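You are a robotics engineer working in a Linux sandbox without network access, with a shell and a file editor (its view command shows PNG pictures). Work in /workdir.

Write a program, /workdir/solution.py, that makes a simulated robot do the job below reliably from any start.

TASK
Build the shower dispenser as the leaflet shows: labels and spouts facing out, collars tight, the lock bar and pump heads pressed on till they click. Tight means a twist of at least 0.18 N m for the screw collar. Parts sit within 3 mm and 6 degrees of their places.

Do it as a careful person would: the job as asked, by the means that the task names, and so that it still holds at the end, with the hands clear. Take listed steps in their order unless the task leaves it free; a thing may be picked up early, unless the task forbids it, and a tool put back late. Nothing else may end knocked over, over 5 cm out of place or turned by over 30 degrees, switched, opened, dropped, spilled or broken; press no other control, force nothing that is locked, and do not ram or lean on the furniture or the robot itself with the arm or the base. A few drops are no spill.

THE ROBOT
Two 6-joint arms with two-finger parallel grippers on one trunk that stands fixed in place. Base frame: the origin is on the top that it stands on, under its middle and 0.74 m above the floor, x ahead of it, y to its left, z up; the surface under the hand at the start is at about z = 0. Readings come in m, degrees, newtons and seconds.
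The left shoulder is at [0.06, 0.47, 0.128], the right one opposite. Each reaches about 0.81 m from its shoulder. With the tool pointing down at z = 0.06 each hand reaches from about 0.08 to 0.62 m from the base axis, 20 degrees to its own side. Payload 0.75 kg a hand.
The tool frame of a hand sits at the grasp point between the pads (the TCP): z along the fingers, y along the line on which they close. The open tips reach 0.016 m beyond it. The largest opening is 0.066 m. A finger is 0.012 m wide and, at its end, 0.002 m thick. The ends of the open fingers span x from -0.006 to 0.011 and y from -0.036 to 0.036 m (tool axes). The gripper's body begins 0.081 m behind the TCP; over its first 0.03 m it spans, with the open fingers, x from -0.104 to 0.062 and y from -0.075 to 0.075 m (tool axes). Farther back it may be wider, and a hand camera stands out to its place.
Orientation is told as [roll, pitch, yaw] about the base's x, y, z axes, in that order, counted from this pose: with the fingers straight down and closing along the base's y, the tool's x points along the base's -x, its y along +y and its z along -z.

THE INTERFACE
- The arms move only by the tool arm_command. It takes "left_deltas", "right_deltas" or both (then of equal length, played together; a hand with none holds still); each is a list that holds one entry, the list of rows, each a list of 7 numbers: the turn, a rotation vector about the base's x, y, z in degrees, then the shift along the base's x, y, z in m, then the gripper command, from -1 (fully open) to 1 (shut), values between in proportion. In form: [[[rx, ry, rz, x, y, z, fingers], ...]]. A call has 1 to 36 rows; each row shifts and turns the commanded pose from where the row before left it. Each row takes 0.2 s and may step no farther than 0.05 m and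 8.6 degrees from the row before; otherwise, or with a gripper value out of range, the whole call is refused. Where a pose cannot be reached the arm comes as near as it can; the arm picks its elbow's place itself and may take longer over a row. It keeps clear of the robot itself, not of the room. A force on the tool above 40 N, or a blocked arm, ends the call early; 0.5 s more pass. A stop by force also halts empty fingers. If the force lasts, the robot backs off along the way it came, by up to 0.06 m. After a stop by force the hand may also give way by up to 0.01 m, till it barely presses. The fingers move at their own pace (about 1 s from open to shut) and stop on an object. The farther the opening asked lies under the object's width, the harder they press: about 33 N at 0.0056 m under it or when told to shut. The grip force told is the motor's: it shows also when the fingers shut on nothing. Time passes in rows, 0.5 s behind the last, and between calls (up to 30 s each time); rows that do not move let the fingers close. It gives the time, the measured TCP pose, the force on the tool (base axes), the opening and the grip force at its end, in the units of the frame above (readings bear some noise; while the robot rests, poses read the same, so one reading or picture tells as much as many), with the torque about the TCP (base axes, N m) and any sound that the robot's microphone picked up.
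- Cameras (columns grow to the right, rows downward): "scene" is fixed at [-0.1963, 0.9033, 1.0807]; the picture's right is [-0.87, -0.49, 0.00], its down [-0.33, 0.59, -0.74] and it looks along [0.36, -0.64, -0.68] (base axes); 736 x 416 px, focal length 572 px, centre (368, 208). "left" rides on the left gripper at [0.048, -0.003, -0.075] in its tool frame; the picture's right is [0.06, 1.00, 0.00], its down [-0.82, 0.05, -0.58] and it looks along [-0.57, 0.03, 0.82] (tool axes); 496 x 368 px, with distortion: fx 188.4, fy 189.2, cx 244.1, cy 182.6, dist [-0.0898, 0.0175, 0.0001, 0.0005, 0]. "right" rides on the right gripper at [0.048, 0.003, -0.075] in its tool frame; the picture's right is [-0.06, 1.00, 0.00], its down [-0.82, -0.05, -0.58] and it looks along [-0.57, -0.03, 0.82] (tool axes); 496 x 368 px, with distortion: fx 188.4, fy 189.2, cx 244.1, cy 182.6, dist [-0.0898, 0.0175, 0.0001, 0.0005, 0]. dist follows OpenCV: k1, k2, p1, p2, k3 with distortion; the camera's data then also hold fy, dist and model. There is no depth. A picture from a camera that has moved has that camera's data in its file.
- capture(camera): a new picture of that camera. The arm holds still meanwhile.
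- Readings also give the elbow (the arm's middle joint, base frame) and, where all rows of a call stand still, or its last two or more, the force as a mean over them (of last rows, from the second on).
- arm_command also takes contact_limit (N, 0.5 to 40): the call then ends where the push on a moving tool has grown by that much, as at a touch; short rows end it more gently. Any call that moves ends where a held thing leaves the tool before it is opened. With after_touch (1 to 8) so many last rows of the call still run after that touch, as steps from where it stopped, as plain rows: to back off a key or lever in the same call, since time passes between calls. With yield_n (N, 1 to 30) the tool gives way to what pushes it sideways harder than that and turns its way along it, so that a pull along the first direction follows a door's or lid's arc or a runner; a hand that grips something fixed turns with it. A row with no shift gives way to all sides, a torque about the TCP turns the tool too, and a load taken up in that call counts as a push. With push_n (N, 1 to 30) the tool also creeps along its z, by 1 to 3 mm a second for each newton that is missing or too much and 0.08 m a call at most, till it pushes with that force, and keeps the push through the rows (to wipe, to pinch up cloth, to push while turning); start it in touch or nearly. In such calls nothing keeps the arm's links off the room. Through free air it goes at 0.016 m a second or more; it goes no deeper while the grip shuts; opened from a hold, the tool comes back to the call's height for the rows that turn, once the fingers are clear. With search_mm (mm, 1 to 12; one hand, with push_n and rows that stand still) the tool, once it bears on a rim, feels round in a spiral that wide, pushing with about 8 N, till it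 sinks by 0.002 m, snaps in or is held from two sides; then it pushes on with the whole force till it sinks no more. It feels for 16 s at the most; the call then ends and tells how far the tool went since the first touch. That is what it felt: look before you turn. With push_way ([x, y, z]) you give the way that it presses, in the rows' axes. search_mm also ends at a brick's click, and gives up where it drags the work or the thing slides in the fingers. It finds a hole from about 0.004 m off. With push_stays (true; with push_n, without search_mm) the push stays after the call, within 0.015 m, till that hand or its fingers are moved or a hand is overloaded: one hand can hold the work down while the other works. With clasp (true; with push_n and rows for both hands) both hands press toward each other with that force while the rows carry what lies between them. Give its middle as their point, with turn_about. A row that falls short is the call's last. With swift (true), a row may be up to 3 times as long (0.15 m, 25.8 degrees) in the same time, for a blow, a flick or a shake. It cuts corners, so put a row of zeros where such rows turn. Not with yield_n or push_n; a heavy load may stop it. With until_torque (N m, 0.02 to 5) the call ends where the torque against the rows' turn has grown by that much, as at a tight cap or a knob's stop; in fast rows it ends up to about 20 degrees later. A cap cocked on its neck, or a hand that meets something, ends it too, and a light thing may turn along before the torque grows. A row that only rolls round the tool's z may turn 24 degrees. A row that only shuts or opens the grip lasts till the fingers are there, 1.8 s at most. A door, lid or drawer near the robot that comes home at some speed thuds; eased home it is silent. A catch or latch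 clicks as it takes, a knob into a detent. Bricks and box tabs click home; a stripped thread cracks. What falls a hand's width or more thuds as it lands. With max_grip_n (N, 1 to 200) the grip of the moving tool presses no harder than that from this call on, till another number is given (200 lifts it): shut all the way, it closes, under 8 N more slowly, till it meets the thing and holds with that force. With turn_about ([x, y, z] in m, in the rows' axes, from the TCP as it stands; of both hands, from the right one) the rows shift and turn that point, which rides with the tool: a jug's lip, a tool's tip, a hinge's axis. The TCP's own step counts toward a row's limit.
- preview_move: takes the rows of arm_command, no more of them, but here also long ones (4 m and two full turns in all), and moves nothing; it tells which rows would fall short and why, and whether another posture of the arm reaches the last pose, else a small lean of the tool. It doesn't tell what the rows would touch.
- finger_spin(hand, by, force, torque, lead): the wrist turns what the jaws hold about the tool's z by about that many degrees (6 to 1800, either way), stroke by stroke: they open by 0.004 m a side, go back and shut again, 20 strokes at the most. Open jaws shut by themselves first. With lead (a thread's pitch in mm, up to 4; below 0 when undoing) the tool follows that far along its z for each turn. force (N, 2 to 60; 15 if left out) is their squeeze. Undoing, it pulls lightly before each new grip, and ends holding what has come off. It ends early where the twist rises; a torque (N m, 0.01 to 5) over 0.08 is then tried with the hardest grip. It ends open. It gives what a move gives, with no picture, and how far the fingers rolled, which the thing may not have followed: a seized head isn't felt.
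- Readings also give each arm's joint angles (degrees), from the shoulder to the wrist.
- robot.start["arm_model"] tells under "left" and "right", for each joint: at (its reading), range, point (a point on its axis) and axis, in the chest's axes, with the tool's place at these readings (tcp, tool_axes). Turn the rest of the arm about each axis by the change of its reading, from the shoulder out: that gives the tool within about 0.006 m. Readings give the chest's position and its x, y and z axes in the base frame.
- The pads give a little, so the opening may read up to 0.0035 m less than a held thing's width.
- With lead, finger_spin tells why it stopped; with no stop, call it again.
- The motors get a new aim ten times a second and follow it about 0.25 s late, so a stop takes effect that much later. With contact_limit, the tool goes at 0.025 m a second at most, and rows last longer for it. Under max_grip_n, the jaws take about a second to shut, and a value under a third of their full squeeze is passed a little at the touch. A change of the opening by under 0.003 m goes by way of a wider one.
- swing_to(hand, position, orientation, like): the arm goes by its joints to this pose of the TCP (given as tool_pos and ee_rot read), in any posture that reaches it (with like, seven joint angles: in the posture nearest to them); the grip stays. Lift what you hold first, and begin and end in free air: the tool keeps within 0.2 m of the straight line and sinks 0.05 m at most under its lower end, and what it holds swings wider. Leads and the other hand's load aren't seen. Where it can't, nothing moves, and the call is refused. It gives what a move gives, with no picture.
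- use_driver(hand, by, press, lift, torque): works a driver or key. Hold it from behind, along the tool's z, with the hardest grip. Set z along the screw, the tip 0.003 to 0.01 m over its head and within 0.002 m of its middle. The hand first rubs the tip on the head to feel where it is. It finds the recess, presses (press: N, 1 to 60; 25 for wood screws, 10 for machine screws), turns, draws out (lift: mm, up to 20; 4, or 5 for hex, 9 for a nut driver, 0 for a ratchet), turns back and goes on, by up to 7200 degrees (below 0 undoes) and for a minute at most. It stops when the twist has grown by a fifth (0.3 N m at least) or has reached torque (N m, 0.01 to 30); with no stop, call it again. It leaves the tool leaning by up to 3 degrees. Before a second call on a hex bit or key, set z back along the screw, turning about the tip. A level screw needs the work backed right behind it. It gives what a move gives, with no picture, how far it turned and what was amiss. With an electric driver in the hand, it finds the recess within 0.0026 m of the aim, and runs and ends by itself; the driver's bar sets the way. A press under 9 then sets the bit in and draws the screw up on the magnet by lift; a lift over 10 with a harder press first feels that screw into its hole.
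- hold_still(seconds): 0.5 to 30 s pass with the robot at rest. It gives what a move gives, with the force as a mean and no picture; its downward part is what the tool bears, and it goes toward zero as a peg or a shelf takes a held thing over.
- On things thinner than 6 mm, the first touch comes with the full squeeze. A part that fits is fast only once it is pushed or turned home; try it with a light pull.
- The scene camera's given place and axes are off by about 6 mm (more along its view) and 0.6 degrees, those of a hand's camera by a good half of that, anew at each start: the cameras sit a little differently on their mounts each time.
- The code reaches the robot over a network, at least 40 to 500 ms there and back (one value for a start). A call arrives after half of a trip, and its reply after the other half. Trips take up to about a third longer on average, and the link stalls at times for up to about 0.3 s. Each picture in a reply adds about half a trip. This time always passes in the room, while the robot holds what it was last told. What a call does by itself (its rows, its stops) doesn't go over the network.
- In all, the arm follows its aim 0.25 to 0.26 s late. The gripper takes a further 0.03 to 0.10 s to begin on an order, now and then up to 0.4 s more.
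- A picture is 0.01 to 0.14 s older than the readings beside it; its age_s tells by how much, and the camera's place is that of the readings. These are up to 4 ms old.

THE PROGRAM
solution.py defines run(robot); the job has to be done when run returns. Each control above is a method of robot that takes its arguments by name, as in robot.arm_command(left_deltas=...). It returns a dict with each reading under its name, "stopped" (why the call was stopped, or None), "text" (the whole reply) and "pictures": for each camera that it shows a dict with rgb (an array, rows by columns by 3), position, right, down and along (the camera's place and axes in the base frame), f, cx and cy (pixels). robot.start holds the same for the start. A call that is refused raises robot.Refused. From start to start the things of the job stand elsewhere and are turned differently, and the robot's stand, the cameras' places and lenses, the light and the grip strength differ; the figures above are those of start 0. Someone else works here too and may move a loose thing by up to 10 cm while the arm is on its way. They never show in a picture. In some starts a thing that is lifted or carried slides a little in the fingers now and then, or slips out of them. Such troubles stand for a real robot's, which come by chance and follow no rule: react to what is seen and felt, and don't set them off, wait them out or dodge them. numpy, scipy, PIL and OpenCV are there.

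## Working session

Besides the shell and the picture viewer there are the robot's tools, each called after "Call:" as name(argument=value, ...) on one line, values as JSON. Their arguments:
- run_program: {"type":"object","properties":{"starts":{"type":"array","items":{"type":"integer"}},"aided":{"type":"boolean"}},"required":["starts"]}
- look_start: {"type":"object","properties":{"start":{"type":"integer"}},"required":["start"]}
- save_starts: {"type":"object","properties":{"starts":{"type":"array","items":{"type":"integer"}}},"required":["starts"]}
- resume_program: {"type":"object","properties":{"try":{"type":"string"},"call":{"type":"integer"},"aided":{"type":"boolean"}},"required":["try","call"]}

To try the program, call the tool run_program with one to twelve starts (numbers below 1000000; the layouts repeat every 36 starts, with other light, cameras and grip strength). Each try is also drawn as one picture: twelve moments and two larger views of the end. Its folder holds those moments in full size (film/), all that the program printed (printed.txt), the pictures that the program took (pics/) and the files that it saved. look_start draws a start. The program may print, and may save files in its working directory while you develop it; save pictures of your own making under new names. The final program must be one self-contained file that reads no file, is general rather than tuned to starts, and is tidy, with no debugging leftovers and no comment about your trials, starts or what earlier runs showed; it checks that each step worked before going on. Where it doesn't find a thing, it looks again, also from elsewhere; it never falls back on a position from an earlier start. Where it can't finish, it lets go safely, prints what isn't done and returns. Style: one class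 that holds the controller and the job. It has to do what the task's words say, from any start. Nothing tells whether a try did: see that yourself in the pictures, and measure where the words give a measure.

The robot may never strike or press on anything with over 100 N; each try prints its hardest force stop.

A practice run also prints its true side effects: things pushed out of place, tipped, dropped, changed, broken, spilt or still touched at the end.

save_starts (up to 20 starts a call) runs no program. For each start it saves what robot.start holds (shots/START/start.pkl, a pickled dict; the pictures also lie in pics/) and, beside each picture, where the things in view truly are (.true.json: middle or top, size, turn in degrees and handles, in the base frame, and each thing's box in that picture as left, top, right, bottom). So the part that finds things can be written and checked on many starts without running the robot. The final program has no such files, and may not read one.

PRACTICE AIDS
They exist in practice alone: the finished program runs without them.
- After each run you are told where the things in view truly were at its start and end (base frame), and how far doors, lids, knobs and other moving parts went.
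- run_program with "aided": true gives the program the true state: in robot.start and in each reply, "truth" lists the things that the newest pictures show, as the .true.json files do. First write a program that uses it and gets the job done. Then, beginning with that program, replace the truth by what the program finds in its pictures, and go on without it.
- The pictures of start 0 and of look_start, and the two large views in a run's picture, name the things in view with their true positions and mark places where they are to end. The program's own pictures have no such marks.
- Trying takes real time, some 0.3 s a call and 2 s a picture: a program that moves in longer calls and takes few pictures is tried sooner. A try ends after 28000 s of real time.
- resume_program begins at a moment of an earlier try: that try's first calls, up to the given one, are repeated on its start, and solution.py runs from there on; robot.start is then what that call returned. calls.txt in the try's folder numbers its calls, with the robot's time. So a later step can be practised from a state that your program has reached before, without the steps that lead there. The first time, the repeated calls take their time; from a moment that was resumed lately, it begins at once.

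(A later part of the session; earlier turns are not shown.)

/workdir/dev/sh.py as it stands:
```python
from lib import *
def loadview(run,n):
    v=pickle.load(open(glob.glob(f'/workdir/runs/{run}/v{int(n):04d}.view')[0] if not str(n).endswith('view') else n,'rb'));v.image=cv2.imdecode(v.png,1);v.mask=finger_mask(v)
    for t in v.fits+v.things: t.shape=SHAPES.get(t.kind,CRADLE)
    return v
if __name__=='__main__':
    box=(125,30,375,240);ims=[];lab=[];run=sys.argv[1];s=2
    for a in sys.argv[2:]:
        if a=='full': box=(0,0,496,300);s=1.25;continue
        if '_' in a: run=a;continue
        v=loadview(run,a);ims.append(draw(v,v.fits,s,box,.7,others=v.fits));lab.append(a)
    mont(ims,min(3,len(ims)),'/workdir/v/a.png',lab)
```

```bash
cd /workdir/dev; python3 lg.py 037_start94 470 600 170 | head -150; cat ../src/f_plan.py | sed -n 1,110p
```

```text
472 shut 32.4 33.2
474 held collar m0.95/46 [-0.7 -0.3 0.1] [ 0.5 -0.8 0.7] T [0.171, -0.284, 0.037] y-171 t0 z0.028 28.7
477 held collar m0.88/48 [ 0.3 -0.2 0.1] [-0.1 -0.3 0. ] T [0.298, 0.101, 0.207] y149 t1 z0.198 199.1
477 sight/approach pump m0.67/49 [ 0. 0.1 -1.2] [0.8 2. 0.2] T [0.301, 0.102, 0.107] y-75 t0 z0.024 148.5
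479 held collar m0.90/47 [-0.2 -0. 0.1] [-0.1 -0.2 0.2] T [0.3, 0.106, 0.202] y149 t0 z0.193 193.6
483 lower (1.2 24.8) (0.8 0.5) [ 5.8 13.2 2.4]
484 held collar m0.86/47 [-0. 0. -0.] [-0. -0. 0.] T [0.301, 0.104, 0.178] y149 t1 z0.168 169.3
492 lower (0.4 21.0) (2.1 12.5) [2.2 4.9 8.2]
498 lower (0.0 13.6) (2.5 12.7) [2.4 4.9 8.8]
503 lower (0.2 13.7) (0.9 12.4) [0.9 3.6 9.7]
510 lower (0.4 14.4) (1.2 12.5) [0.8 3.3 6. ]
515 lower (0.3 15.4) (0.8 12.4) [4.2 8.9 7.5]
523 lower (2.2 16.4) (2.0 12.7) [ 1.9 5.2 11.5]
531 lower (0.8 17.5) (1.0 12.3) [-0.7 -1.2 7.4]
537 lower (1.4 13.3) (1.2 12.5) [1.5 5.2 6.3]
545 lower (0.4 14.5) (1.5 12.3) [ 2.6 7.2 11.4]
551 lower (0.8 12.8) (1.8 13.0) [-0.5 -1.7 7.5]
558 lower (0.9 12.4) (2.7 10.5) [-3. -4.8 8.5]
564 lower (0.6 12.3) (2.4 12.5) [ 2.2 4.9 10.7]
569 lower (0.3 14.2) (2.9 12.4) [ 2.6 6.5 10.7]
576 lower (0.3 15.4) (2.2 12.4) [-0.7 0.1 9.9]
583 lower (0.5 15.8) (0.3 11.8) [1.4 5.8 9. ]
588 lower (0.3 14.5) (2.0 12.3) [2.4 5.1 6.9]
588 feel collar False 96 (2.1 11.5) [-3.8 -3.5 11.3]
592 held collar m0.90/47 [-2.3 1.3 5.8] [-0.3 -0.7 0.3] T [0.299, 0.098, 0.209] y148 t2 z0.199
592 sight/approach pump m0.66/49 [ 0.1 0.2 -1.3] [1.7 1.6 0.1] T [0.301, 0.102, 0.107] y-71 t0 z0.024 148.5
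594 held collar m0.94/47 [ 0. 0.2 -0.1] [-0. -0. 0.] T [0.301, 0.105, 0.204] y142 t1 z0.194 195.9
599 lower (0.9 27.3) (0.7 0.7) [1.9 4.1 2.6]
600 held collar m0.97/47 [ 0.1 0.2 -0.1] [-0.1 -0. 0. ] T [0.302, 0.104, 0.177] y142 t1 z0.168 169.3


# ---------------------------------------------------------------- planning
# The arm and what it holds are modelled as balls: centre and radius.

OPEN = 0.066
PINCH = np.array([0.003, 0, 0.008])
HOVER = 0.04
BODY_BALLS = np.array([(0, y, -0.096, 0.022) for y in (-0.06, -0.03, 0, 0.03, 0.06)] + [
    (0.05, 0, -0.087, 0.019), (0.028, 0, -0.1, 0.018), (-0.045, 0, -0.136, 0.032),
    (-0.084, -0.009, -0.122, 0.036), (-0.084, 0.009, -0.122, 0.036), (0, 0, -0.125, 0.042), (0, 0, -0.16, 0.046), (0, 0, -0.2, 0.05)])


def fixture(*solids):
    return Record(kind="fixture", pose=np.eye(4), shape=shape([], list(solids)))


# The robot keeps its hands off its arms' feet by a margin of its own.
FEET = [fixture(cylinder(0.116, 0, 0.076, x, y), cylinder(0.065, 0, 0.17, x, y), block(0.08, 0.045, 0, 0.06, x - 0.08, y))
        for x, y, _ in SHOULDER.values()]
FIXTURES = [fixture(block(2, 2, -1, 0)), fixture(block(0.1, 2, 0, 1, x=0.82)), *(fixture(block(2, 0.1, 0, 1, y=y)) for y in (-0.89, 0.89)),
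            fixture(cylinder(0.05, 0, 0.06), cylinder(0.035, 0, 1)), *FEET]
LEANS = np.array([0, 10, 20, 30, 40, 50, 60, -10, -20, -30]) * DEG
BODY_LEANS = np.array([-90, -30, 30, 40, 50, 60, 90, 115]) * DEG
SEEN_END_ON = LEANS < 0


def pinches(point, width, yaws=range(0, 360, 10), risk=0.0, ahead=0.0, cant=0.0, leans=LEANS):
    """Grasps at a point of a part, or so far ahead of it, from these sides and at each lean.

    risk: their cost at a seat, for each lean. cant: one finger reaches deeper by this angle, for a part that lies aslant.
    """
    tools = (upright(point, np.array(yaws)[None] * DEG) @ frame((ahead, 0, -abs(cant) * width / 2), turn(0, cant))
             @ tool_at(FOOT, 0, leans[:, None]) @ frame(-PINCH))
    grasps = np.recarray(tools.shape[:2], [("tool", float, (4, 4)), ("width", float), ("opening", float), ("risk", float)])
    grasps.tool, grasps.width, grasps.opening, grasps.risk = tools, width, min(width + 0.018, OPEN), np.reshape(risk, (-1, 1))
    return grasps


def part(grasps, rise, balls, gates, play, spins=False, clicks=False):
    """How a part is handled: by these sets of grasps, and lifted by rise out of its seat.

    gates: the narrow places on its way down into the seat, each with the heights at which it begins
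    and ends, the points of the part that must pass it, and how near they must come.
    play: held up higher than this over its seat, it hangs on a rim. spins: it fits its seat from any
    of its sides. clicks: it is pressed on.
    """
    return Record(grasps=np.concatenate([one.ravel() for one in grasps]).view(np.recarray), sides=grasps[0].shape[1] if spins else 1,
                  rise=rise, balls=np.array(balls, float), gates=gates, play=play, clicks=clicks)


FOOT, PIN_HOLES, SPOUT = np.zeros(3), lattice([0], [-POST_Y, POST_Y], [0]), lattice([-0.036, -0.02, 0], [-0.01, 0.01], [0.024])
BOTTLE_PART = part([pinches(0.1345 * UP, 0.0256, range(0, 360, 15), 6 * SEEN_END_ON + 0.4 * (LEANS == 0))]
                   + [pinches(height * UP, 2 * BOTTLE_HALF, range(0, 360, 90), np.inf, leans=BODY_LEANS)
                      for height in (0.07, 0.085)], 0.052,
                   [(0, 0, z, 0.032) for z in (0.026, 0.05, 0.075, 0.1)], [(0.045, 0.028, FOOT, 0.0009), (0.007, 0, FOOT, 0.004)], 0.006)
PARTS = {**dict.fromkeys(COLOURS, BOTTLE_PART),
         "pump": part([pinches(0.0145 * UP, 0.0138, range(0, 360, 15), 5 * SEEN_END_ON)], 0.137,
                      [(0, 0, -0.003, 0.014)] + [(0, 0, z, 0.008) for z in np.linspace(-0.12, -0.02, 8)],
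                      [(0.133, 0.098, TUBE_END * UP, 0.0015), (0.04, 0, FOOT, 0.001)], 0.006, spins=True),
         "collar": part([pinches(0.0115 * UP, 0.0344)], 0.054, [(x, y, 0.009, 0.012) for x, y, _ in circle(0, 0.008, 4)],
                        [(0.051, 0.026, FOOT, 0.0012), (0.02, 0, FOOT, 0.0005)], 0.003, spins=True),
         "bar": part([pinches(height * UP, 0.054, (90, 270), risk) for height, risk in ((-0.002, 0), (0.001, 1.5), (0.0085, 12))]
                     + [pinches(0.0085 * UP, 0.054, (90, 270), np.inf, ahead) for ahead in (-0.025, 0.025)]
                     + [pinches(0.0097 * UP, 0.054, (90, 270), np.inf, ahead, cant * DEG)
                        for ahead in (-0.025, 0, 0.025) for cant in (-12, -6, 6, 12)], 0.068,
                     [(x, y, 0.003, 0.011) for x, y, _ in lattice([-0.018, 0.018], np.linspace(-0.123, 0.123, 13), [0])],
                     [(0.028, 0, PIN_HOLES, 0.0008)], 0.007, spins=True, clicks=True),
         "head": part([pinches(0.013 * UP, 0.0252, np.add.outer([0, 180], [-24, -12, 0, 12, 24]).ravel()),
                       pinches(0.013 * UP, 0.0252, (-38, 38, 142, 218), 1.0),
                       pinches((-0.0123, 0, 0.014), 0.0497, (80, 90, 100, 260, 270, 280), np.inf)], HOVER,
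                      [(0, 0, 0.011, 0.014), (-0.02, 0, 0.018, 0.006), (-0.032, 0, 0.018, 0.006)],
                      [(0.018, 0, FOOT, 0.0005)], 0.009, clicks=True)}
HOPS = np.array([(1.3, 0), (-1.3, 0), (0.5, 1.2), (0.5, -1.2), (-0.7, -1.1), (-0.7, 1.1), (0, 0), (2.6, 0), (-2.6, 0),
                 (1.9, 1.6), (1.9, -1.6), (-1.9, -1.6), (-1.9, 1.6), (0, 2.4), (0, -2.4)]) / 1000 @ np.eye(2, 3)

# Ever wider searches for a path: the number of corners, the room kept, the longest straight way,
# the share by which the arm may draw in, and how far the tool may lean out.
ROADMAPS = [(150, 0.022, np.inf, 0.35, 0), (400, 0.02, 0.15, 0.65, 0), (500, 0.014, 0.13, 0.65, 25 * DEG), (700, 0.008, 0.11, 0.65, 25 * DEG)]


def hand_balls(opening):
    z = np.array([15.5, 12.5, 9, 4, -2, -10, -20, -32, -46, -62, -76]) / 1000
    inner, outer = np.interp(z, [-0.045, -0.005], [0.005, 0]), np.interp(z, [-0.042, 0.017], [0.024, 0.0018])
    radius = (outer - inner) / 2
    back = np.interp(z, [-0.076, -0.052, 0.0154], [-0.018, -0.0237, -0.002]) + 0.7 * radius
    front = np.interp(z, [-0.076, -0.042, 0.0174], [0.021, 0.024, 0.009]) - 0.7 * radius
    return np.vstack([np.c_[x, side * (opening / 2 + inner + radius), z, radius]
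                      for x in (back, front) for side in (-1, 1)] + [BODY_BALLS])


def clearance(arm, joints, balls, things, far=0.03):
    """For each set of joint angles, the least gap (up to far) between the arm and some things, or its hand and itself."""
    elbow, wrist, tool = arm_chain(arm.hand, joints + arm.offsets)
    links = [elbow + (end - elbow) * share for end, shares in ((wrist, (0, 0.2, 0.4, 0.6, 0.8)), (SHOULDER[arm.hand], (0.2, 0.4)))
             for share in shares]
    centres = carry(tool, balls[:, :3])
    upper, offsets = (elbow - SHOULDER[arm.hand])[:, None], centres - SHOULDER[arm.hand]
    offsets -= upper * np.clip((offsets * upper).sum(2, keepdims=True) / UPPER_ARM ** 2, 0, 1)
    own_gap = (np.linalg.norm(offsets, axis=2) - balls[:, 3]).min(1) - 0.04
    points = carry(arm.foot, np.concatenate([centres, np.stack(links, 1)], 1).reshape(-1, 3))
    radii = np.tile(np.r_[balls[:, 3], [0.045] * len(links)], len(joints))
    gaps = np.full(len(points), far)
    for thing in things:
        corners = carry(thing.pose, np.vstack(thing.shape.hulls))
        low, high, near = corners.min(0) - far, corners.max(0) + far, np.flatnonzero(points[:, 2] - radii < corners[:, 2].max() + far)
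        near = near[((points[near] + radii[near, None] > low) & (points[near] - radii[near, None] < high)).all(1)]
        if len(near):
            gaps[near] = np.minimum(gaps[near], distance_to(gather([thing]), points[near]) - radii[near])
    return np.minimum(gaps.reshape(len(joints), len(balls) + len(links)).min(1), own_gap)
```

```bash
cd /workdir/dev; python3 lg.py 037_start94 598 1000 150 | cut -c1-150 | head -110; cat ../src/m_ctl.py
```

```text
599 lower (0.9 27.3) (0.7 0.7) [1.9 4.1 2.6]
600 held collar m0.97/47 [ 0.1 0.2 -0.1] [-0.1 -0. 0. ] T [0.302, 0.104, 0.177] y142 t1 z0.168 169.3
607 lower (0.5 20.6) (1.2 12.7) [4.1 8.6 5.8]
614 lower (0.4 14.9) (0.1 12.5) [-0.1 -1.4 7.2]
621 lower (0.9 13.0) (2.2 13.0) [2.4 5.8 9.9]
629 lower (1.4 15.9) (1.4 12.8) [ 3.9 10.5 4.5]
637 lower (0.5 15.3) (1.4 12.5) [ 3.3 6.3 10.6]
645 lower (0.8 16.1) (2.0 12.9) [ 0.9 1.7 10.4]
654 lower (1.5 15.4) (0.5 12.5) [-2.1 -2.4 3.6]
662 lower (1.9 18.0) (1.3 12.8) [-0.1 1.7 5.2]
671 lower (0.7 17.2) (0.9 10.8) [2.3 3.7 6.8]
676 lower (0.3 14.3) (1.9 13.3) [-1.4 -4.7 5.2]
685 lower (1.2 15.9) (0.5 12.5) [3.7 9.3 6.8]
693 lower (0.8 14.4) (1.4 12.6) [-1. -0.2 7.3]
701 lower (1.4 13.6) (1.2 12.8) [ 0.8 2.5 10.7]
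710 lower (1.1 16.4) (0.5 12.9) [1.8 6.6 9.4]
717 lower (1.2 16.0) (2.0 12.7) [3.4 7.4 8.8]
725 lower (0.8 17.7) (1.6 12.9) [0.6 0.2 4.9]
725 feel collar False 118 (1.2 11.7) [-2.7 -2.6 11.9]
729 held collar m0.89/47 [-0.2 0.1 0. ] [ 0. -0. -0.] T [0.296, 0.094, 0.209] y142 t1 z0.2
729 sight/approach pump m0.71/48 [-0.1 0.3 -2.4] [2.1 2.4 0.2] T [0.301, 0.102, 0.107] y-70 t0 z0.024 148.6
731 held collar m0.92/47 [-0.1 0. 0. ] [ 0. -0. -0.] T [0.303, 0.104, 0.204] y142 t1 z0.194 195.8
735 lower (1.0 27.0) (1.0 0.2) [ 3.9 10.8 2.8]
736 held collar m0.93/47 [ 0.1 0.1 -0.1] [-0.1 0. -0. ] T [0.303, 0.106, 0.177] y141 t1 z0.168 169.1
744 lower (1.0 20.4) (1.2 12.5) [0.5 0.5 5.8]
749 lower (0.3 14.2) (1.0 12.5) [4.3 9.6 5.8]
755 lower (0.3 13.9) (1.4 12.8) [0.6 2.8 7.1]
764 lower (0.5 15.3) (0.8 12.4) [1.9 1.6 5.9]
769 lower (0.3 15.0) (2.3 12.9) [1.9 2.7 9.3]
776 lower (0.5 15.2) (0.9 12.6) [ 1.6 7.3 10.8]
784 lower (0.9 15.8) (1.5 12.8) [0.1 0.6 4.7]
791 lower (1.7 13.8) (2.0 12.8) [3.1 6.9 7.3]
799 lower (1.5 14.7) (0.7 12.4) [ 3.6 10.9 3.3]
803 lower (0.2 15.7) (1.3 13.1) [-2. -2.9 5.6]
811 lower (0.1 14.2) (2.4 10.9) [1.8 4.1 9.7]
818 lower (1.1 15.2) (1.8 12.5) [0.4 0.5 7.2]
824 lower (0.2 15.4) (1.8 13.0) [-0.4 -2.2 5.6]
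832 lower (1.9 17.3) (1.3 12.8) [ 2.1 6.4 11.3]
840 lower (0.7 15.8) (2.0 12.5) [0.7 4.2 8.7]
846 lower (0.1 14.5) (0.3 12.4) [ 0.6 -1.3 5.2]
846 feel collar False 102 (1.2 11.5) [-0.8 -2.9 11.4]
848 SETBACK the collar does not go into its place 1221.8
852 held collar m0.94/47 [-0.2 0.2 -0. ] [ 0.1 -0. -0. ] T [0.195, 0.089, 0.05] y123 t1 z0.04 42.0
857 lower (0.1 12.8) (1.5 4.1) [-0.6 1.2 10.3]
861 sight/confirm collar m0.92/65 [-0. 0. 0.] [1.7 3.4 0.6] T [0.197, 0.091, 0.009] y122 t0 z0.0 0.6
861 MOVE collar left 0.1 l-0 y280 z11.5 l-0 y280 z11.5 t 1241
866 sight/reach_for collar m0.95/64 [ 0. -0. 0.] [-0.1 -0.8 -0.2] T [0.197, 0.091, 0.009] y122 t0 z0.0 0.4
870 sight/reach_for collar m0.93/64 [ 0.1 -0.1 0. ] [-0. -0.1 -0.1] T [0.197, 0.091, 0.009] y122 t0 z0.0 0.3
873 lower (1.4 10.9) (1.4 -2.9) [-0.2 -0.3 2. ]
877 shut 32.3 33.2
879 held collar m0.95/42 [ 0.8 -0.8 0. ] [-0.1 -0.2 -0.5] T [0.199, 0.09, 0.038] y122 t0 z0.029 28.3
882 held collar m0.96/46 [-0.1 -0. 0. ] [-0.1 0.1 0. ] T [0.309, 0.071, 0.21] y-179 t1 z0.2
882 sight/approach pump m0.77/67 [-0.7 0.6 0.4] [1.7 1. 0.2] T [0.301, 0.102, 0.107] y-71 t0 z0.024 148.5
884 held collar m0.92/46 [-0.3 -0. 0. ] [ 0.1 -0.2 -0.1] T [0.305, 0.102, 0.205] y-180 t1 z0.196 195.3
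893 lower (0.6 26.8) (0.3 -0.2) [ 1.2 -0.4 2.2]
894 held collar m0.87/46 [-0.1 -0. 0. ] [-0. -0. 0.] T [0.302, 0.103, 0.178] y-179 t0 z0.169 168.3
903 lower (1.5 20.6) (2.1 8.7) [ 1.9 -2.3 8.7]
911 lower (1.1 10.8) (1.5 5.6) [ 0.8 -4.3 11.3]
917 lower (2.1 6.2) (1.4 5.6) [-0.9 0.6 6.5]
925 lower (1.9 10.7) (1.0 9.5) [ 0.7 1.3 18.2]
935 lower (1.0 12.7) (0.7 -0.5) [ 1.9 -2.2 8.2]
935 feel collar True 32 (2.1 7.7) [-1.6 -0.2 -1.5]
939 sight/confirm collar m0.85/59 [-0.2 -0.1 -0.3] [ 0.8 -0.2 -1.8] T [0.301, 0.101, 0.152] y178 t0 z0.143 141.6
941 sight/reach_for collar m0.87/55 [-0.4 0.3 5.5] [-0.2 1.2 0.8] T [0.301, 0.101, 0.152] y178 t0 z0.143 142.4
943 sight/reach_for collar m0.92/54 [-0.5 0.4 6.3] [-0. 0. 0.] T [0.301, 0.101, 0.152] y178 t0 z0.143 142.4
946 lower (1.2 8.5) (0.6 -1.4) [ 0.4 -1.4 3.3]
947 roll 0 0 [-0. -0.3 -1.2] [-1.3 2.1 -0.3] tq 0.02 lead 0.1
948 sight/grip_collar collar m0.82/55 [-0.3 0.4 0. ] [-0.1 -0.3 0.4] T [0.301, 0.101, 0.152] y178 t0 z0.143 142.8
953 shut 32.2 12.7
954 roll 252 252 [-1.1 -1.6 -2.5] [ 3.2 -4.2 0.2] tq 0.06 lead 0.2
957 roll -253 -253 [ 1.1 -0.4 1.7] [ 1. -1.4 1.8] tq 0.02 lead -0.1
958 sight/grip_collar collar m0.85/56 [-0.5 0.2 -0. ] [-0.7 -1.1 0. ] T [0.3, 0.1, 0.15] y-74 t0 z0.141 140.8
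963 shut 33.0 12.1
964 roll 252 252 [ 0.3 -1.5 -1.9] [-0.3 -0.1 2.3] tq 0.06 lead 0.3
967 roll -252 -252 [ 0.4 -0.3 0.1] [ 1.5 -3.2 1.4] tq -0.05 lead -0.4
968 sight/grip_collar collar m0.85/57 [-0.3 0.5 1.2] [ 0.1 -0.1 0.2] T [0.3, 0.1, 0.148] y37 t0 z0.139 138.8
974 shut 32.9 18.6
975 # arm_command {'stopped': 'stopped in row 34 (left hand): the torque grew by the amount asked'}
975 roll 252 226 [-0.8 -1.4 1.1] [-1.8 2.2 0.4] tq 0.00 lead 0.0
978 roll -19 -19 [ 0.1 -0.2 0.1] [ 0.8 1.8 -1.4] tq -0.01 lead 0.0
979 sight/grip_collar collar m0.82/57 [ 0.7 -0.9 0. ] [ 0.2 -0.7 -0.7] T [0.3, 0.1, 0.146] y174 t0 z0.137 136.8
983 shut 32.2 33.1
984 # arm_command {'stopped': 'stopped in row 14 (left hand): the torque grew by the amount asked'}
984 roll 42 12 [0.5 0.6 0.4] [-2.8 2.3 -2.5] tq 0.05 lead 0.0
985 # arm_command {'stopped': 'stopped in row 9 (left hand): the torque grew by the amount asked'}
985 roll 24 5 [ 0.8 0.1 -0. ] [-1.6 3.6 -2.3] tq 0.02 lead 0.0
989 sight/confirm collar m0.66/46 [ 0.4 -0.2 0. ] [-0.4 0.1 -0.6] T [0.3, 0.1, 0.146] y163 t0 z0.137 136.3
989 MOVE collar right 0.9 l20 y350 z11.5 l20 y60 z11.5 t 1452
994 sight/reach_for collar m0.98/64 [-0. 0. 0.] [-0.2 0. -0.1] T [0.364, -0.372, 0.009] y131 t0 z0.0 -0.4
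996 sight/reach_for collar m0.96/64 [-0. 0. 0.] [0.2 0.3 0.3] T [0.364, -0.372, 0.009] y131 t0 z0.0 -0.1
999 lower (2.0 9.5) (0.7 -1.1) [1.5 0.5 3. ]
1000 shut 32.3 33.1


# ------------------------------------------------------ controller and job

PARKED = {hand: joints_for(hand, tool_at((0.3, 0.5 * side, 0.27), -90 * DEG * side)) for hand, side in SIDE.items()}
SURVEY = [(0.3, 0.5, 0.235, -90, 0), (0.3, 0.34, 0.235, -90, 0), (0.28, 0.18, 0.235, -90, 0), (0.27, 0.03, 0.235, -90, 0),
          (0.25, -0.04, 0.235, -85, 22), (0.2, 0.05, 0.27, -150, -15), (0.3, 0.1, 0.235, -170, 0), (0.2, 0.3, 0.235, -170, 0),
          (0.17, 0.22, 0.235, -20, 0), (0.27, 0.05, 0.235, 0, 0), (0.33, 0.1, 0.27, 0, 25), (0.42, 0.2, 0.235, 0, 10),
          (0.42, 0.45, 0.235, 0, 10), (0.22, 0.62, 0.25, 140, 0)]
INVENTORY = {"leaflet": 1, "rack": 1, "pump": 3, "orange": 1, "green": 1, "white": 1, "bar": 1, "rest": 1, "collar": 3, "head": 3}
BAYS = {"orange": BAY_PITCH, "white": 0.0, "green": -BAY_PITCH}
RELAY_COST, DETOUR_COST = 3.0, 60.0
TOUCH, BUMP, SNUG, TIGHT = 5.5, 20, 0.08, 0.26
COLLAR_GRIP, COLLAR_OPENING, STROKE_END = 0.0145, 0.048, 125 * DEG


class Setback(Exception):
    """A step did not work as planned."""


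class DispenserBuilder:
    """Drives the two arms and builds the dispenser."""

    def __init__(self, robot):
        self.robot = robot
        self.arms = {hand: Record(hand=hand, offsets=np.zeros(6), mount=CAMERA_MOUNT[hand], foot=np.eye(4), table=None,
                                  lead=np.zeros(6), asked=OPEN, held=None) for hand in SIDE}
        self.things, self.views, self.sounds, self.built, self.last_seen = [], [], [], {}, {}
        self.bumps = np.zeros((0, 3))
        self.random, self.restless = np.random.default_rng(0), 0.0
        self.note(robot.start)

    # -- readings

    def note(self, reading):
        """Takes in a reply's readings. Gives why the call was stopped, if it was."""
        self.reading = reading
        for hand, arm in self.arms.items():
            axes = Rotation.from_euler("xyz", reading[hand + "_ee_rot"], degrees=True).as_matrix() @ TOOL_DOWN
            arm.joints = joints_for(hand, frame(reading[hand + "_tool_pos"], axes))
            arm.opening, arm.force = reading[hand + "_opening"], np.array(reading[hand + "_force"])
            arm.twist = abs(reading[hand + "_torque"][2])
        self.sounds += [str(reading["heard"])] if reading.get("heard") else []
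        return reading.get("stopped")

    def heard(self, sound):
        return any(sound in one for one in self.sounds)

    def tool(self, arm):
        return true_tool(arm, arm.joints)

    def picture(self, arm):
        shot = self.robot.capture(camera=arm.hand)["pictures"][arm.hand]
        left, _, right = np.linalg.svd(np.c_[shot["right"], shot["down"], shot["along"]])
        told = frame(shot["position"], left @ right) @ inverse(CAMERA_MOUNT[arm.hand])
        view = Record(hand=arm.hand, image=np.array(shot["rgb"], np.uint8), joints=joints_for(arm.hand, told),
                      opening=arm.opening, dist=np.array(shot["dist"]), focal=np.array([shot["f"], shot["fy"]]),
                      centre=np.array([shot["cx"], shot["cy"]]))
        settle_view(view, arm)
        if arm.table is not None:
            view.colours = colour_maps(view.image, arm.table)
        return view

    # -- motion

    def anchor(self, arm, joints=None):
        """Aims an arm by an absolute command (by default where it is), so that its aim is known."""
        if joints is None:
            joints = arm.joints + np.mean(joint_slack(arm.hand, arm.joints), 0)
        pose = tool_pose(arm.hand, joints)
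        angles = Rotation.from_matrix(pose[:3, :3] @ TOOL_DOWN).as_euler("xyz", degrees=True)
        try:
            self.note(self.robot.swing_to(hand=arm.hand, position=pose[:3, 3].tolist(), orientation=angles.tolist(),
                                          like=np.insert(joints / DEG * MIRROR[arm.hand], 2, 0).tolist()))
            arm.lead = joints - arm.joints
        except self.robot.Refused:
            arm.lead = np.clip(arm.lead, *joint_slack(arm.hand, arm.joints))

    def follow(self, arm, path, **options):
        """Runs the joints through a path, a row for each entry, leading them by their slack."""
        path = np.vstack([arm.joints, path])
        low, high = joint_slack(arm.hand, path)
        leads = [arm.lead]
        for step, below, above in zip(np.diff(path, axis=0), low[1:], high[1:]):
            leads.append(np.where(step > 0.03 * DEG, above, np.where(step < -0.03 * DEG, below, np.clip(leads[-1], below, above))))
        return self.aim(arm, np.vstack([path[0] + leads[1], path[1:] + leads[1:]]), **options)

    def aim(self, arm, aims, **options):
        """Sends the joints' aim through some values, a row for each, and keeps track of its lead."""
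        aims = np.vstack([arm.joints + arm.lead, aims])
        poses = tool_pose(arm.hand, np.vstack([aims[0]] + [spaced(arm.hand, pair, 0.047, 8.3 * DEG)[1:] for pair in zip(aims, aims[1:])]))
        stopped = self.send(arm, [step_between(a, b) for a, b in zip(poses, poses[1:])] + [np.zeros(6)], **options)
        if not stopped:
            arm.lead = aims[-1] - arm.joints
        return stopped

    def send(self, arm, steps, **options):
        """Sends steps of the commanded pose, with the fingers at the opening last asked for."""
        rows = [[*(step[:3] / DEG).tolist(), *step[3:].tolist(), float(np.clip(1 - 2 * arm.asked / OPEN, -1, 1))]
                for step in steps]
        for first in range(0, len(rows), 36):
            stopped = self.note(self.robot.arm_command(**{arm.hand + "_deltas": [rows[first:first + 36]]}, **options))
            if stopped:
                arm.lead = np.zeros(6)
            if arm.held is not None and "left the tool" in (stopped or ""):
                self.note(self.robot.hold_still(seconds=1))
            if arm.held is not None and arm.opening < 0.003:
                thing, arm.held = arm.held, None
                thing.pose = self.tool(arm) @ arm.hold
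                self.lose(thing, f"the {thing.kind} slipped out of the fingers")
            if stopped:
                return stopped
        return None

    def glide(self, arm, pose):
        """Moves the tool straight to a pose, or as far as it reaches; on the way down, slowly and only till a bump."""
        start = self.tool(arm)
        step = step_between(start, pose)
        pace, options = (0.005, {"contact_limit": BUMP}) if step[5] < -0.006 else (0.012, {})
        rows = int(np.ceil(max(np.linalg.norm(step[3:]) / pace, np.linalg.norm(step[:3]) / (5 * DEG), 1)))
        path = motor_joints(arm, np.array([nudged(start, step * (k + 1) / rows) for k in range(rows)]))
        path = path[:np.cumprod(joint_margin(path) > min(joint_margin(arm.joints), 0) - 2 * DEG).sum()]
        return self.follow(arm, path, **options) if len(path) else None

    def correct(self, arm, pose, point=PINCH):
        """Takes one careful step toward a pose, judged at a point of the tool."""
        point = np.reshape(point, (-1, 3)).mean(0)
        now = self.tool(arm) @ frame(point)
        error = step_between(now, pose @ frame(point))
        sinking = abs(error[5]) > 0.0018
        weights = 1 / np.array([DEG, DEG, DEG, 0.0002, 0.0002, 0.0003 if sinking else 0.001])
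        damping = 1 / (np.array([1, 3, 3, 1.5, 3, 3] if sinking else [1, 0.25, 0.3, 1.5, 1, 3]) * DEG)
        slope = weights[:, None] * np.array([step_between(now, true_tool(arm, arm.joints + 1e-5 * one) @ frame(point)) / 1e-5
                                             for one in np.eye(6)]).T
        change = np.linalg.solve(slope.T @ slope + np.diag(damping ** 2), slope.T @ (error * weights * [0.7, 0.7, 0.7, 0.7, 0.7, 1]))
        low, high = joint_slack(arm.hand, arm.joints)
        slack = np.where(change > 0, np.maximum(high - arm.lead, 0), np.minimum(low - arm.lead, 0))
        change += slack * (0.5 * ramp(np.abs(change), 0.03 * DEG, 0.1 * DEG) + 0.4 * ramp(np.abs(change), 0.2 * DEG, 0.6 * DEG))
        return self.aim(arm, arm.joints + arm.lead + np.outer([0.5, 1], change))

    def miss(self, arm, pose, point=PINCH):
        """How far a point of the tool is from where a pose would put it: sideways, and above it."""
        error = np.reshape(carry(self.tool(arm), point) - carry(pose, point), (-1, 3))
        return np.linalg.norm(error[:, :2], axis=1).max(), error[:, 2].mean()

    def settle(self, arm, pose, point=PINCH, within=0.0006, tries=6):
        for _ in range(tries):
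            aside, above = self.miss(arm, pose, point)
            if aside < within and abs(above) < 0.002 or np.linalg.norm(arm.force) > 22:
                return
            self.correct(arm, pose, point)

    def lower(self, arm, pose, point=PINCH, stride=0.004):
        """Steers down to a pose in short strides till it is there, touches or clicks. Gives the height left."""
        stalls, sounds, unloaded = 0, len(self.sounds), np.inf
        while stalls < 2 and len(self.sounds) == sounds:
            above, unloaded = self.miss(arm, pose, point)[1], min(unloaded, max(arm.force[2], 0))
            if above < 0.0008 or self.correct(arm, raised(pose, max(above - stride, min(above - 0.002, 0))), point):
                break
            sunk = above - self.miss(arm, pose, point)[1]
            stalls = stalls + 1 if sunk < 0.0006 else 0
            if sunk < stride / 2 and arm.force[2] > unloaded + TOUCH:
                break
        return self.miss(arm, pose, point)[1]

    def press(self, arm, force):
        """Pushes straight down with a force."""
        self.send(arm, np.zeros((10, 6)), push_n=force, push_way=[0, 0, -1])
        arm.lead = np.zeros(6)

    def roll(self, arm, angle, pace, sink=0.0, **options):
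        """Rolls the tool by so much in each row while it sinks. Gives why it was stopped, if it was."""
        shares = np.linspace(0, 1, int(abs(angle) / pace) + 2)[1:, None]
        path = motor_joints(arm, shifted(self.tool(arm), -sink * shares * UP))
        path[:, 5:] += angle * shares
        return self.follow(arm, path, **options)

    def shut_fingers(self, arm, force=200):
        arm.asked = 0
        self.send(arm, [np.zeros(6)], max_grip_n=force)

    def open_fingers(self, arm, opening):
        """Opens the fingers; the robot may shift the arm's aim as it lets go, so that is set anew."""
        arm.asked = opening
        self.send(arm, [np.zeros(6)], max_grip_n=200)
        self.anchor(arm)

    def rise(self, arm, height):
        self.glide(arm, raised(self.tool(arm), height))

    def obstacles(self, but=None):
        return FIXTURES + [thing for thing in self.things if thing is not but]

    def balls(self, arm):
        """The hand, with what it holds."""
        if arm.held is None:
            return hand_balls(max(arm.opening, arm.asked))
        balls = PARTS[arm.held.kind].balls
        return np.vstack([hand_balls(arm.opening), np.c_[carry(arm.hold, balls[:, :3]), balls[:, 3]]])

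    def sweep(self, arm, corners, pace=0.036):
        """Goes from corner to corner through joint space, the slower the nearer it passes something."""
        for corner in corners:
            path = spaced(arm.hand, [arm.joints, corner], 0.002, 0.4 * DEG)[1:]
            room = clearance(arm, path, self.balls(arm), self.obstacles(arm.held))
            clock = np.cumsum(0.002 / np.interp(room, [0.006, 0.022], [0.006, pace]))
            if self.follow(arm, path[np.diff(np.ceil(clock / clock[-1] * np.ceil(clock[-1])), append=np.inf) > 0]):
                raise Setback(f"the {arm.hand} arm was stopped on its way")
            if np.abs(arm.lead - np.clip(arm.lead, *joint_slack(arm.hand, arm.joints))).max() > 2.5 * DEG:
                self.anchor(arm)

    def travel(self, arm, joints, high=True):
        """Goes round all known things to some joint angles; the other arm makes room first."""
        for other in self.arms.values():
            if other is not arm and np.abs(other.joints - PARKED[other.hand]).max() > 10 * DEG:
                self.travel_alone(other, PARKED[other.hand])
        self.travel_alone(arm, joints, high)

    def travel_alone(self, arm, joints, high=True):
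        corners = plan_path(arm, joints, self.balls(arm), self.obstacles(arm.held), high, self.random)
        if corners is None:
            raise Setback(f"the {arm.hand} arm finds no free way")
        self.sweep(arm, corners[1:], 0.036 if arm.held is None else 0.026)
```

```bash
cd /workdir/dev; grep -n "COLLAR\|PUMP\|\"pump\"\|\"collar\"\|THREAD\|HEAD_SEAT" ../src/b_shape.py | head -40; cat z.py | head -40; ls ../runs/037_start94/*.view | sed 's/.*\///' | tr '\n' ' '
```

```text
98:RACK_TOP, RACK_PITCH, TUBE_END, PUMP_TOP = 0.136, 0.06, -0.125, 0.04
99:COLLAR_RADIUS, COLLAR_TOP, HEAD_TOP, BAR_THICKNESS = 0.017, 0.0184, 0.022, 0.006
101:THREAD_START, THREAD_LENGTH, THREAD_PITCH, HEAD_SEAT = -0.005, 0.006, 0.003, 0.027
131:             rod((0, 0, 0.025), (0, 0, 0.038), 0.0038, 3), ring(PUMP_TOP, 0.0027, 8)]
132:    solids = [cylinder(0.0067, 0, 0.0208), cylinder(0.0038, 0, PUMP_TOP - 0.0005), cylinder(0.0133, 0, 0.003),
156:    edges = [ring(COLLAR_TOP, COLLAR_RADIUS, 30), ring(COLLAR_TOP, 0.0076, 14), ring(0.0011, COLLAR_RADIUS, 30, -1),
157:             rod((0, 0, 0.003), (0, 0, 0.016), COLLAR_RADIUS, 3, -1)]
159:    return shape(edges, [cylinder(COLLAR_RADIUS, 0.0011, COLLAR_TOP)], probes, probes, cell=0.004, places=6000)
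"python3 dev/z.py r s RUN n n ... : zoomed crops round the first fit"
from sh import *
r,s=int(sys.argv[1]),float(sys.argv[2]);ims=[];lab=[];k=0;bare=False
for a in sys.argv[3:]:
    if '_' in a: run=a;continue
    if a in 'ABC': k='ABC'.index(a);continue
    if a=='bare': bare=not bare;continue
    v=loadview(run,a);t=v.fits[min(k,len(v.fits)-1)];z={'pump':.025,'head':.01,'collar':.01,'bar':0}.get(t.kind,.12)
    u=np.clip(project(v,carry(t.pose,np.array([0,0,z]))),r,(496-r,368-r)).astype(int)
    ims.append(draw(v,[] if bare else v.fits,s,(u[0]-r,u[1]-r,u[0]+r,u[1]+r),.7,others=v.fits+[x for x in v.things if not x.held and all(apart(x.pose,f.pose)>.01 or x.kind!=f.kind for f in v.fits)]));lab.append(a)
mont(ims,min(4,len(ims)),'/workdir/v/a.png',lab)
v0062.view v0065.view v0067.view v0069.view v0075.view v0079.view v0081.view v0090.view v0098.view v0100.view v0103.view v0105.view v0107.view v0113.view v0119.view v0121.view v0129.view v0137.view v0140.view v0144.view v0146.view v0155.view v0158.view v0160.view v0169.view v0179.view v0182.view v0184.view v0186.view v0194.view v0198.view v0200.view v0208.view v0226.view v0231.view v0233.view v0240.view v0242.view v0244.view v0255.view v0274.view v0279.view v0282.view v0288.view v0292.view v0294.view v0306.view v0325.view v0328.view v0330.view v0336.view v0340.view v0342.view v0354.view v0372.view v0377.view v0379.view v0388.view v0392.view v0394.view v0400.view v0414.view v0416.view v0418.view v0423.view v0430.view v0438.view v0449.view v0459.view v0463.view v0465.view v0474.view v0477.view v0479.view v0484.view v0592.view v0594.view v0600.view v0729.view v0731.view v0736.view v0852.view v0861.view v0866.view v0870.view v0879.view v0882.view v0884.view v0894.view v0939.view v0941.view v0943.view v0948.view v0958.view v0968.view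 v0979.view v0989.view v0994.view v0996.view v1002.view v1005.view v1007.view v1012.view v1027.view v1032.view v1034.view v1040.view v1046.view v1053.view v1063.view v1071.view v1079.view v1092.view v1096.view v1098.view v1104.view v1108.view v1119.view v1121.view v1123.view v1130.view v1133.view v1135.view v1150.view v1154.view v1156.view v1162.view v1165.view v1167.view v1180.view v1182.view v1186.view v1188.view v1196.view v1199.view v1201.view v1217.view v1219.view v1223.view v1226.view v1233.view v1236.view v1238.view v1254.view v1257.view 
```

```bash
cd /workdir; cat src/n_see.py
```

```text
    # -- seeing

    def survey(self):
        """Looks over the table with both hands, calibrates the arms and finds the things."""
        self.views, shift = [], self.random.uniform(-0.03, 0.03, 3) * (1, 1, 0) * min(self.restless, 1)
        for arm in self.arms.values():
            self.anchor(arm, PARKED[arm.hand])
        for arm in self.arms.values():
            side, views = SIDE[arm.hand], []
            for x, y, z, yaw, lean in SURVEY:
                self.sweep(arm, [joints_for(arm.hand, tool_at(shift + (x, y * side, z), yaw * side * DEG, lean * DEG))])
                views.append(self.picture(arm))
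            self.sweep(arm, [PARKED[arm.hand]])
            arm.table = np.median([table_colour(view.image) for view in views], 0)
            arm.fingers = sight_fingers(views[:7]) or sight_fingers(views)
            if arm.fingers is None:
                raise Setback(f"the {arm.hand} camera does not show its fingers")
            arm.mount, arm.lens = inverse(arm.fingers.seen), views[0]
            for view in views:
                view.colours = colour_maps(view.image, arm.table)
                settle_view(view, arm)
            self.views += views
        self.cradle = calibrate_on_cradle(self.arms, self.views)
        if self.cradle is None:
            raise Setback("the cradle was not found")
        self.add(self.cradle)
        for kind in INVENTORY:
            self.collect(kind)

    def add(self, thing, seat=None):
        thing.seat, thing.faced, thing.turned, thing.snug = seat, False, 0.0, False
        self.things.append(thing)

    def lose(self, thing, why):
        """Forgets where a thing is, and the pictures that show where it was."""
        self.things = [other for other in self.things if other is not thing]
        self.built = {place: other for place, other in self.built.items() if other is not thing}
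        self.last_seen[thing.kind], self.views = thing.pose, []
        raise Setback(why)

    def every(self, *kinds):
        return [thing for thing in self.things if thing.kind in kinds]

    def loose(self, kind):
        return [thing for thing in self.every(kind) if all(thing is not other for other in self.built.values())]

    def collect(self, kind):
        """Adds what the pictures show of the things of a kind that are still missing."""
        for pose, seat in self.free_seats(kind) if len(self.every(kind)) < INVENTORY[kind] else []:
            thing = fit_thing(kind, pose, self.views, self.things, seat)
            if convincing(thing) and thing.match > 0.65 and apart(thing.pose, pose) < 0.005:
                self.add(thing, seat)
        if kind != "pump" and len(self.every(kind)) < INVENTORY[kind]:
            for thing in find(kind, self.views, self.things, INVENTORY[kind] - len(self.every(kind))):
                self.add(thing)
        if kind in FALLEN and kind in self.last_seen and not self.every(kind):
            thing = find_fallen(kind, self.views, self.things)
            if thing is not None:
                self.add(thing)

    def seek(self, kind):
        """Looks for a missing thing: round the place where it was last, then all over the table."""
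        points = lattice(np.arange(*TABLE[:2], 0.02), np.arange(*TABLE[2:], 0.02), [0.012])
        points = np.vstack([points] + [carry(pose, SHAPES[kind].edges[::3, :3]) for pose, _ in self.free_seats(kind)])
        points = points[distance_to(gather(self.obstacles()), points) > 0.004]
        odds, known = np.full(len(points), 0.004), len(self.every(kind))
        if kind in self.last_seen:
            odds += np.exp(-np.linalg.norm(points[:, :2] - self.last_seen[kind][:2, 3], axis=1) / 0.05)
        for view in self.views:
            odds *= 1 - 0.8 * coverage(view, points, self.obstacles())
        for _ in range(16):
            self.collect(kind)
            if len(self.every(kind)) > known:
                self.last_seen.pop(kind, None)
                return
            view = self.look_at(self.random.choice(points, 80, p=odds / odds.sum()))
            odds *= 1 - 0.8 * coverage(view, points, self.obstacles())
        raise Setback(f"the {kind} was not found")

    def locate(self, kind):
        if not self.every(kind):
            self.seek(kind)

    def look(self, arm):
        """Takes a picture and keeps it among the recent ones."""
        view = self.picture(arm)
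        if arm.held is None:
            self.views = self.views[-34:] + [view]
        return view

    def look_at(self, points, normals=(0, 0, 0), distance=0.2):
        """Pictures some points from the best place that a free hand can reach."""
        normals = np.broadcast_to(normals, points.shape)
        options = [(arm, *choose_look(arm, arm.lens, points, normals, self.obstacles(), hand_balls(OPEN), distance, self.random))
                   for arm in self.arms.values() if arm.held is None]
        arm, joints, worth = max(options, key=lambda option: option[2])
        if worth == 0:
            raise Setback("no hand can look there")
        arm.asked = OPEN
        self.travel(arm, joints)
        return self.look(arm)

    def face(self, bottle):
        """Finds a bottle's label, by further looks if need be, and turns its frame to suit."""
        for _ in range(4):
            scores = label_scores(bottle, self.views, self.things)
            marks, faces = label_marks(bottle)
            if label_face(scores) is not None:
                bottle.pose, bottle.faced = faces[label_face(scores)], True
                return
            unsure = np.flatnonzero(~(scores < 0.35)) if not (scores < 0.35).all() else range(4)
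            self.look_at(np.vstack([np.vstack(marks[k])[::9] for k in unsure]),
                         np.vstack([np.tile(-faces[k, :3, 0], (len(np.vstack(marks[k])[::9]), 1)) for k in unsure]))
        self.lose(bottle, f"the {bottle.kind} bottle's label was not found")

    def sight(self, thing, view):
        """Where one picture puts a thing, going from the thing that it sits on."""
        others = [other for other in self.things if other is not thing]
        poses, slack = [thing.pose], on_table(0.004, 5 * DEG, 0.3 * DEG, 0.0008)
        if thing.kind in ("cradle", "rack"):
            slack = on_table(0.002, 0.4 * DEG, 0.3 * DEG, 0.0015)
        elif thing.seat is not None:
            under = self.sight(thing.seat, view)
            if under.match > 0.5 and under.seen > 15:
                poses.insert(0, under.pose @ inverse(thing.seat.pose) @ thing.pose)
            slack = (on_table(0.0015, 3 * DEG, 2 * DEG, 0.003) if thing.kind == "collar"
                     else on_table(0.002, 6 * DEG, 0.7 * DEG, 0.0006))
        elif thing.kind == "bar":
            slack = on_table(0.004, 3 * DEG, 2 * DEG, 0.002)
        yaws = np.array((0, -9, 9, -18, 18) if thing.kind == "head" else (0,)) * DEG
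        return max((fit_pose(Record(shape=thing.shape, pose=pose @ upright(FOOT, yaw)), [view], slack, others, (9, 6, 4, 3, 2, 1.5, 1.5))
                    for pose in poses for yaw in yaws), key=lambda fit: fit.proof)

    def confirm(self, thing, fast=False):
        """Updates a thing's pose from the hand over it, or from elsewhere. A fast thing stays on its seat's axis; another is lost if unseen."""
        fit = self.sight(thing, self.look(min(self.arms.values(), key=lambda arm: apart(self.tool(arm), thing.pose))))
        if fit.match < GOOD_MATCH or fit.seen < 12:
            fit = self.sight(thing, self.look_at(carry(thing.pose, thing.shape.edges[:, :3]), distance=0.15 if thing.seat else 0.2))
        if fit.match >= GOOD_MATCH:
            thing.pose = shifted(fit.pose, (thing.pose - fit.pose)[:3, 3] * (fast, fast, 0))
        elif not fast:
            self.lose(thing, f"the {thing.kind} is not where it was put")

    def sight_held(self, arm, view):
        """Finds how a thing is held from the hand's camera: as before, unless a slide fits clearly better.

        A head's reflections spoil its apparent size, so its depth in the fingers is hardly judged anew.
        """
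        thing, pinch, give = arm.held, view.tool @ frame(PINCH), 0.15 if arm.held.kind == "head" else 1
        lever = np.kron(np.eye(2), pinch[:3, :3]) * (1, 1, 1, 1, 1, give)
        lever[3:, :3] = np.cross(pinch[:3, :3].T, (view.tool @ arm.hold)[:3, 3] - pinch[:3, 3]).T

        def fit_from(slide, slack, reaches=(7, 5, 3.5, 2.5, 2, 1.5, 1.5)):
            pose = raised(pinch @ frame(axes=turn(1, slide[0])) @ frame(-PINCH) @ arm.hold @ frame(axes=turn(2, slide[1])), -give * slide[2])
            return fit_pose(Record(shape=thing.shape, pose=pose), [view], lever * np.square(slack) @ lever.T, reaches=reaches)

        def merit(fit):
            swing = np.linalg.norm(step_between(view.tool @ arm.hold, fit.pose)[:3] * (1, 1, 0.4))
            return fit.proof - 3 * swing / np.ptp(thing.shape.edges[:, :3], axis=0).max()

        best = max(fit_from(np.zeros(3), FIRM_HOLD, (2.5, 2, 1.5, 1.5)), fit_from(np.zeros(3), FIRM_HOLD), key=merit)
        for enough, slides in SLIDES if best.match < max(arm.hold_match - 0.06, 0.68) else ():
            if best.match < enough:
                slid = max((fit_from(slide, LOOSE_HOLD) for slide in slides), key=merit)
                best = slid if merit(slid) > merit(best) + 4 else best
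        if best.match > 0.5:
            arm.hold, arm.hold_match = inverse(view.tool) @ best.pose, best.match
        thing.pose = view.tool @ arm.hold
        return best

    def check_hold(self, arm):
        """Looks at the held thing. Gives the picture, and whether it shows the thing sitting much as it was taken."""
        view = self.look(arm)
        fit = self.sight_held(arm, view)
        if fit.match <= 0.5:
            self.rise(arm, 0.015)
            view = self.look(arm)
            fit = self.sight_held(arm, view)
        return view, fit.match > 0.5 and lean_of(inverse(arm.taken) @ arm.hold) < 14 * DEG
```

```bash
cd /workdir/dev; python3 z.py 70 3.4 037_start94 B 477 A 484 600 736 B 882 A 894 bare 477 484 600 736 882 894
```

```text
(no output)
```

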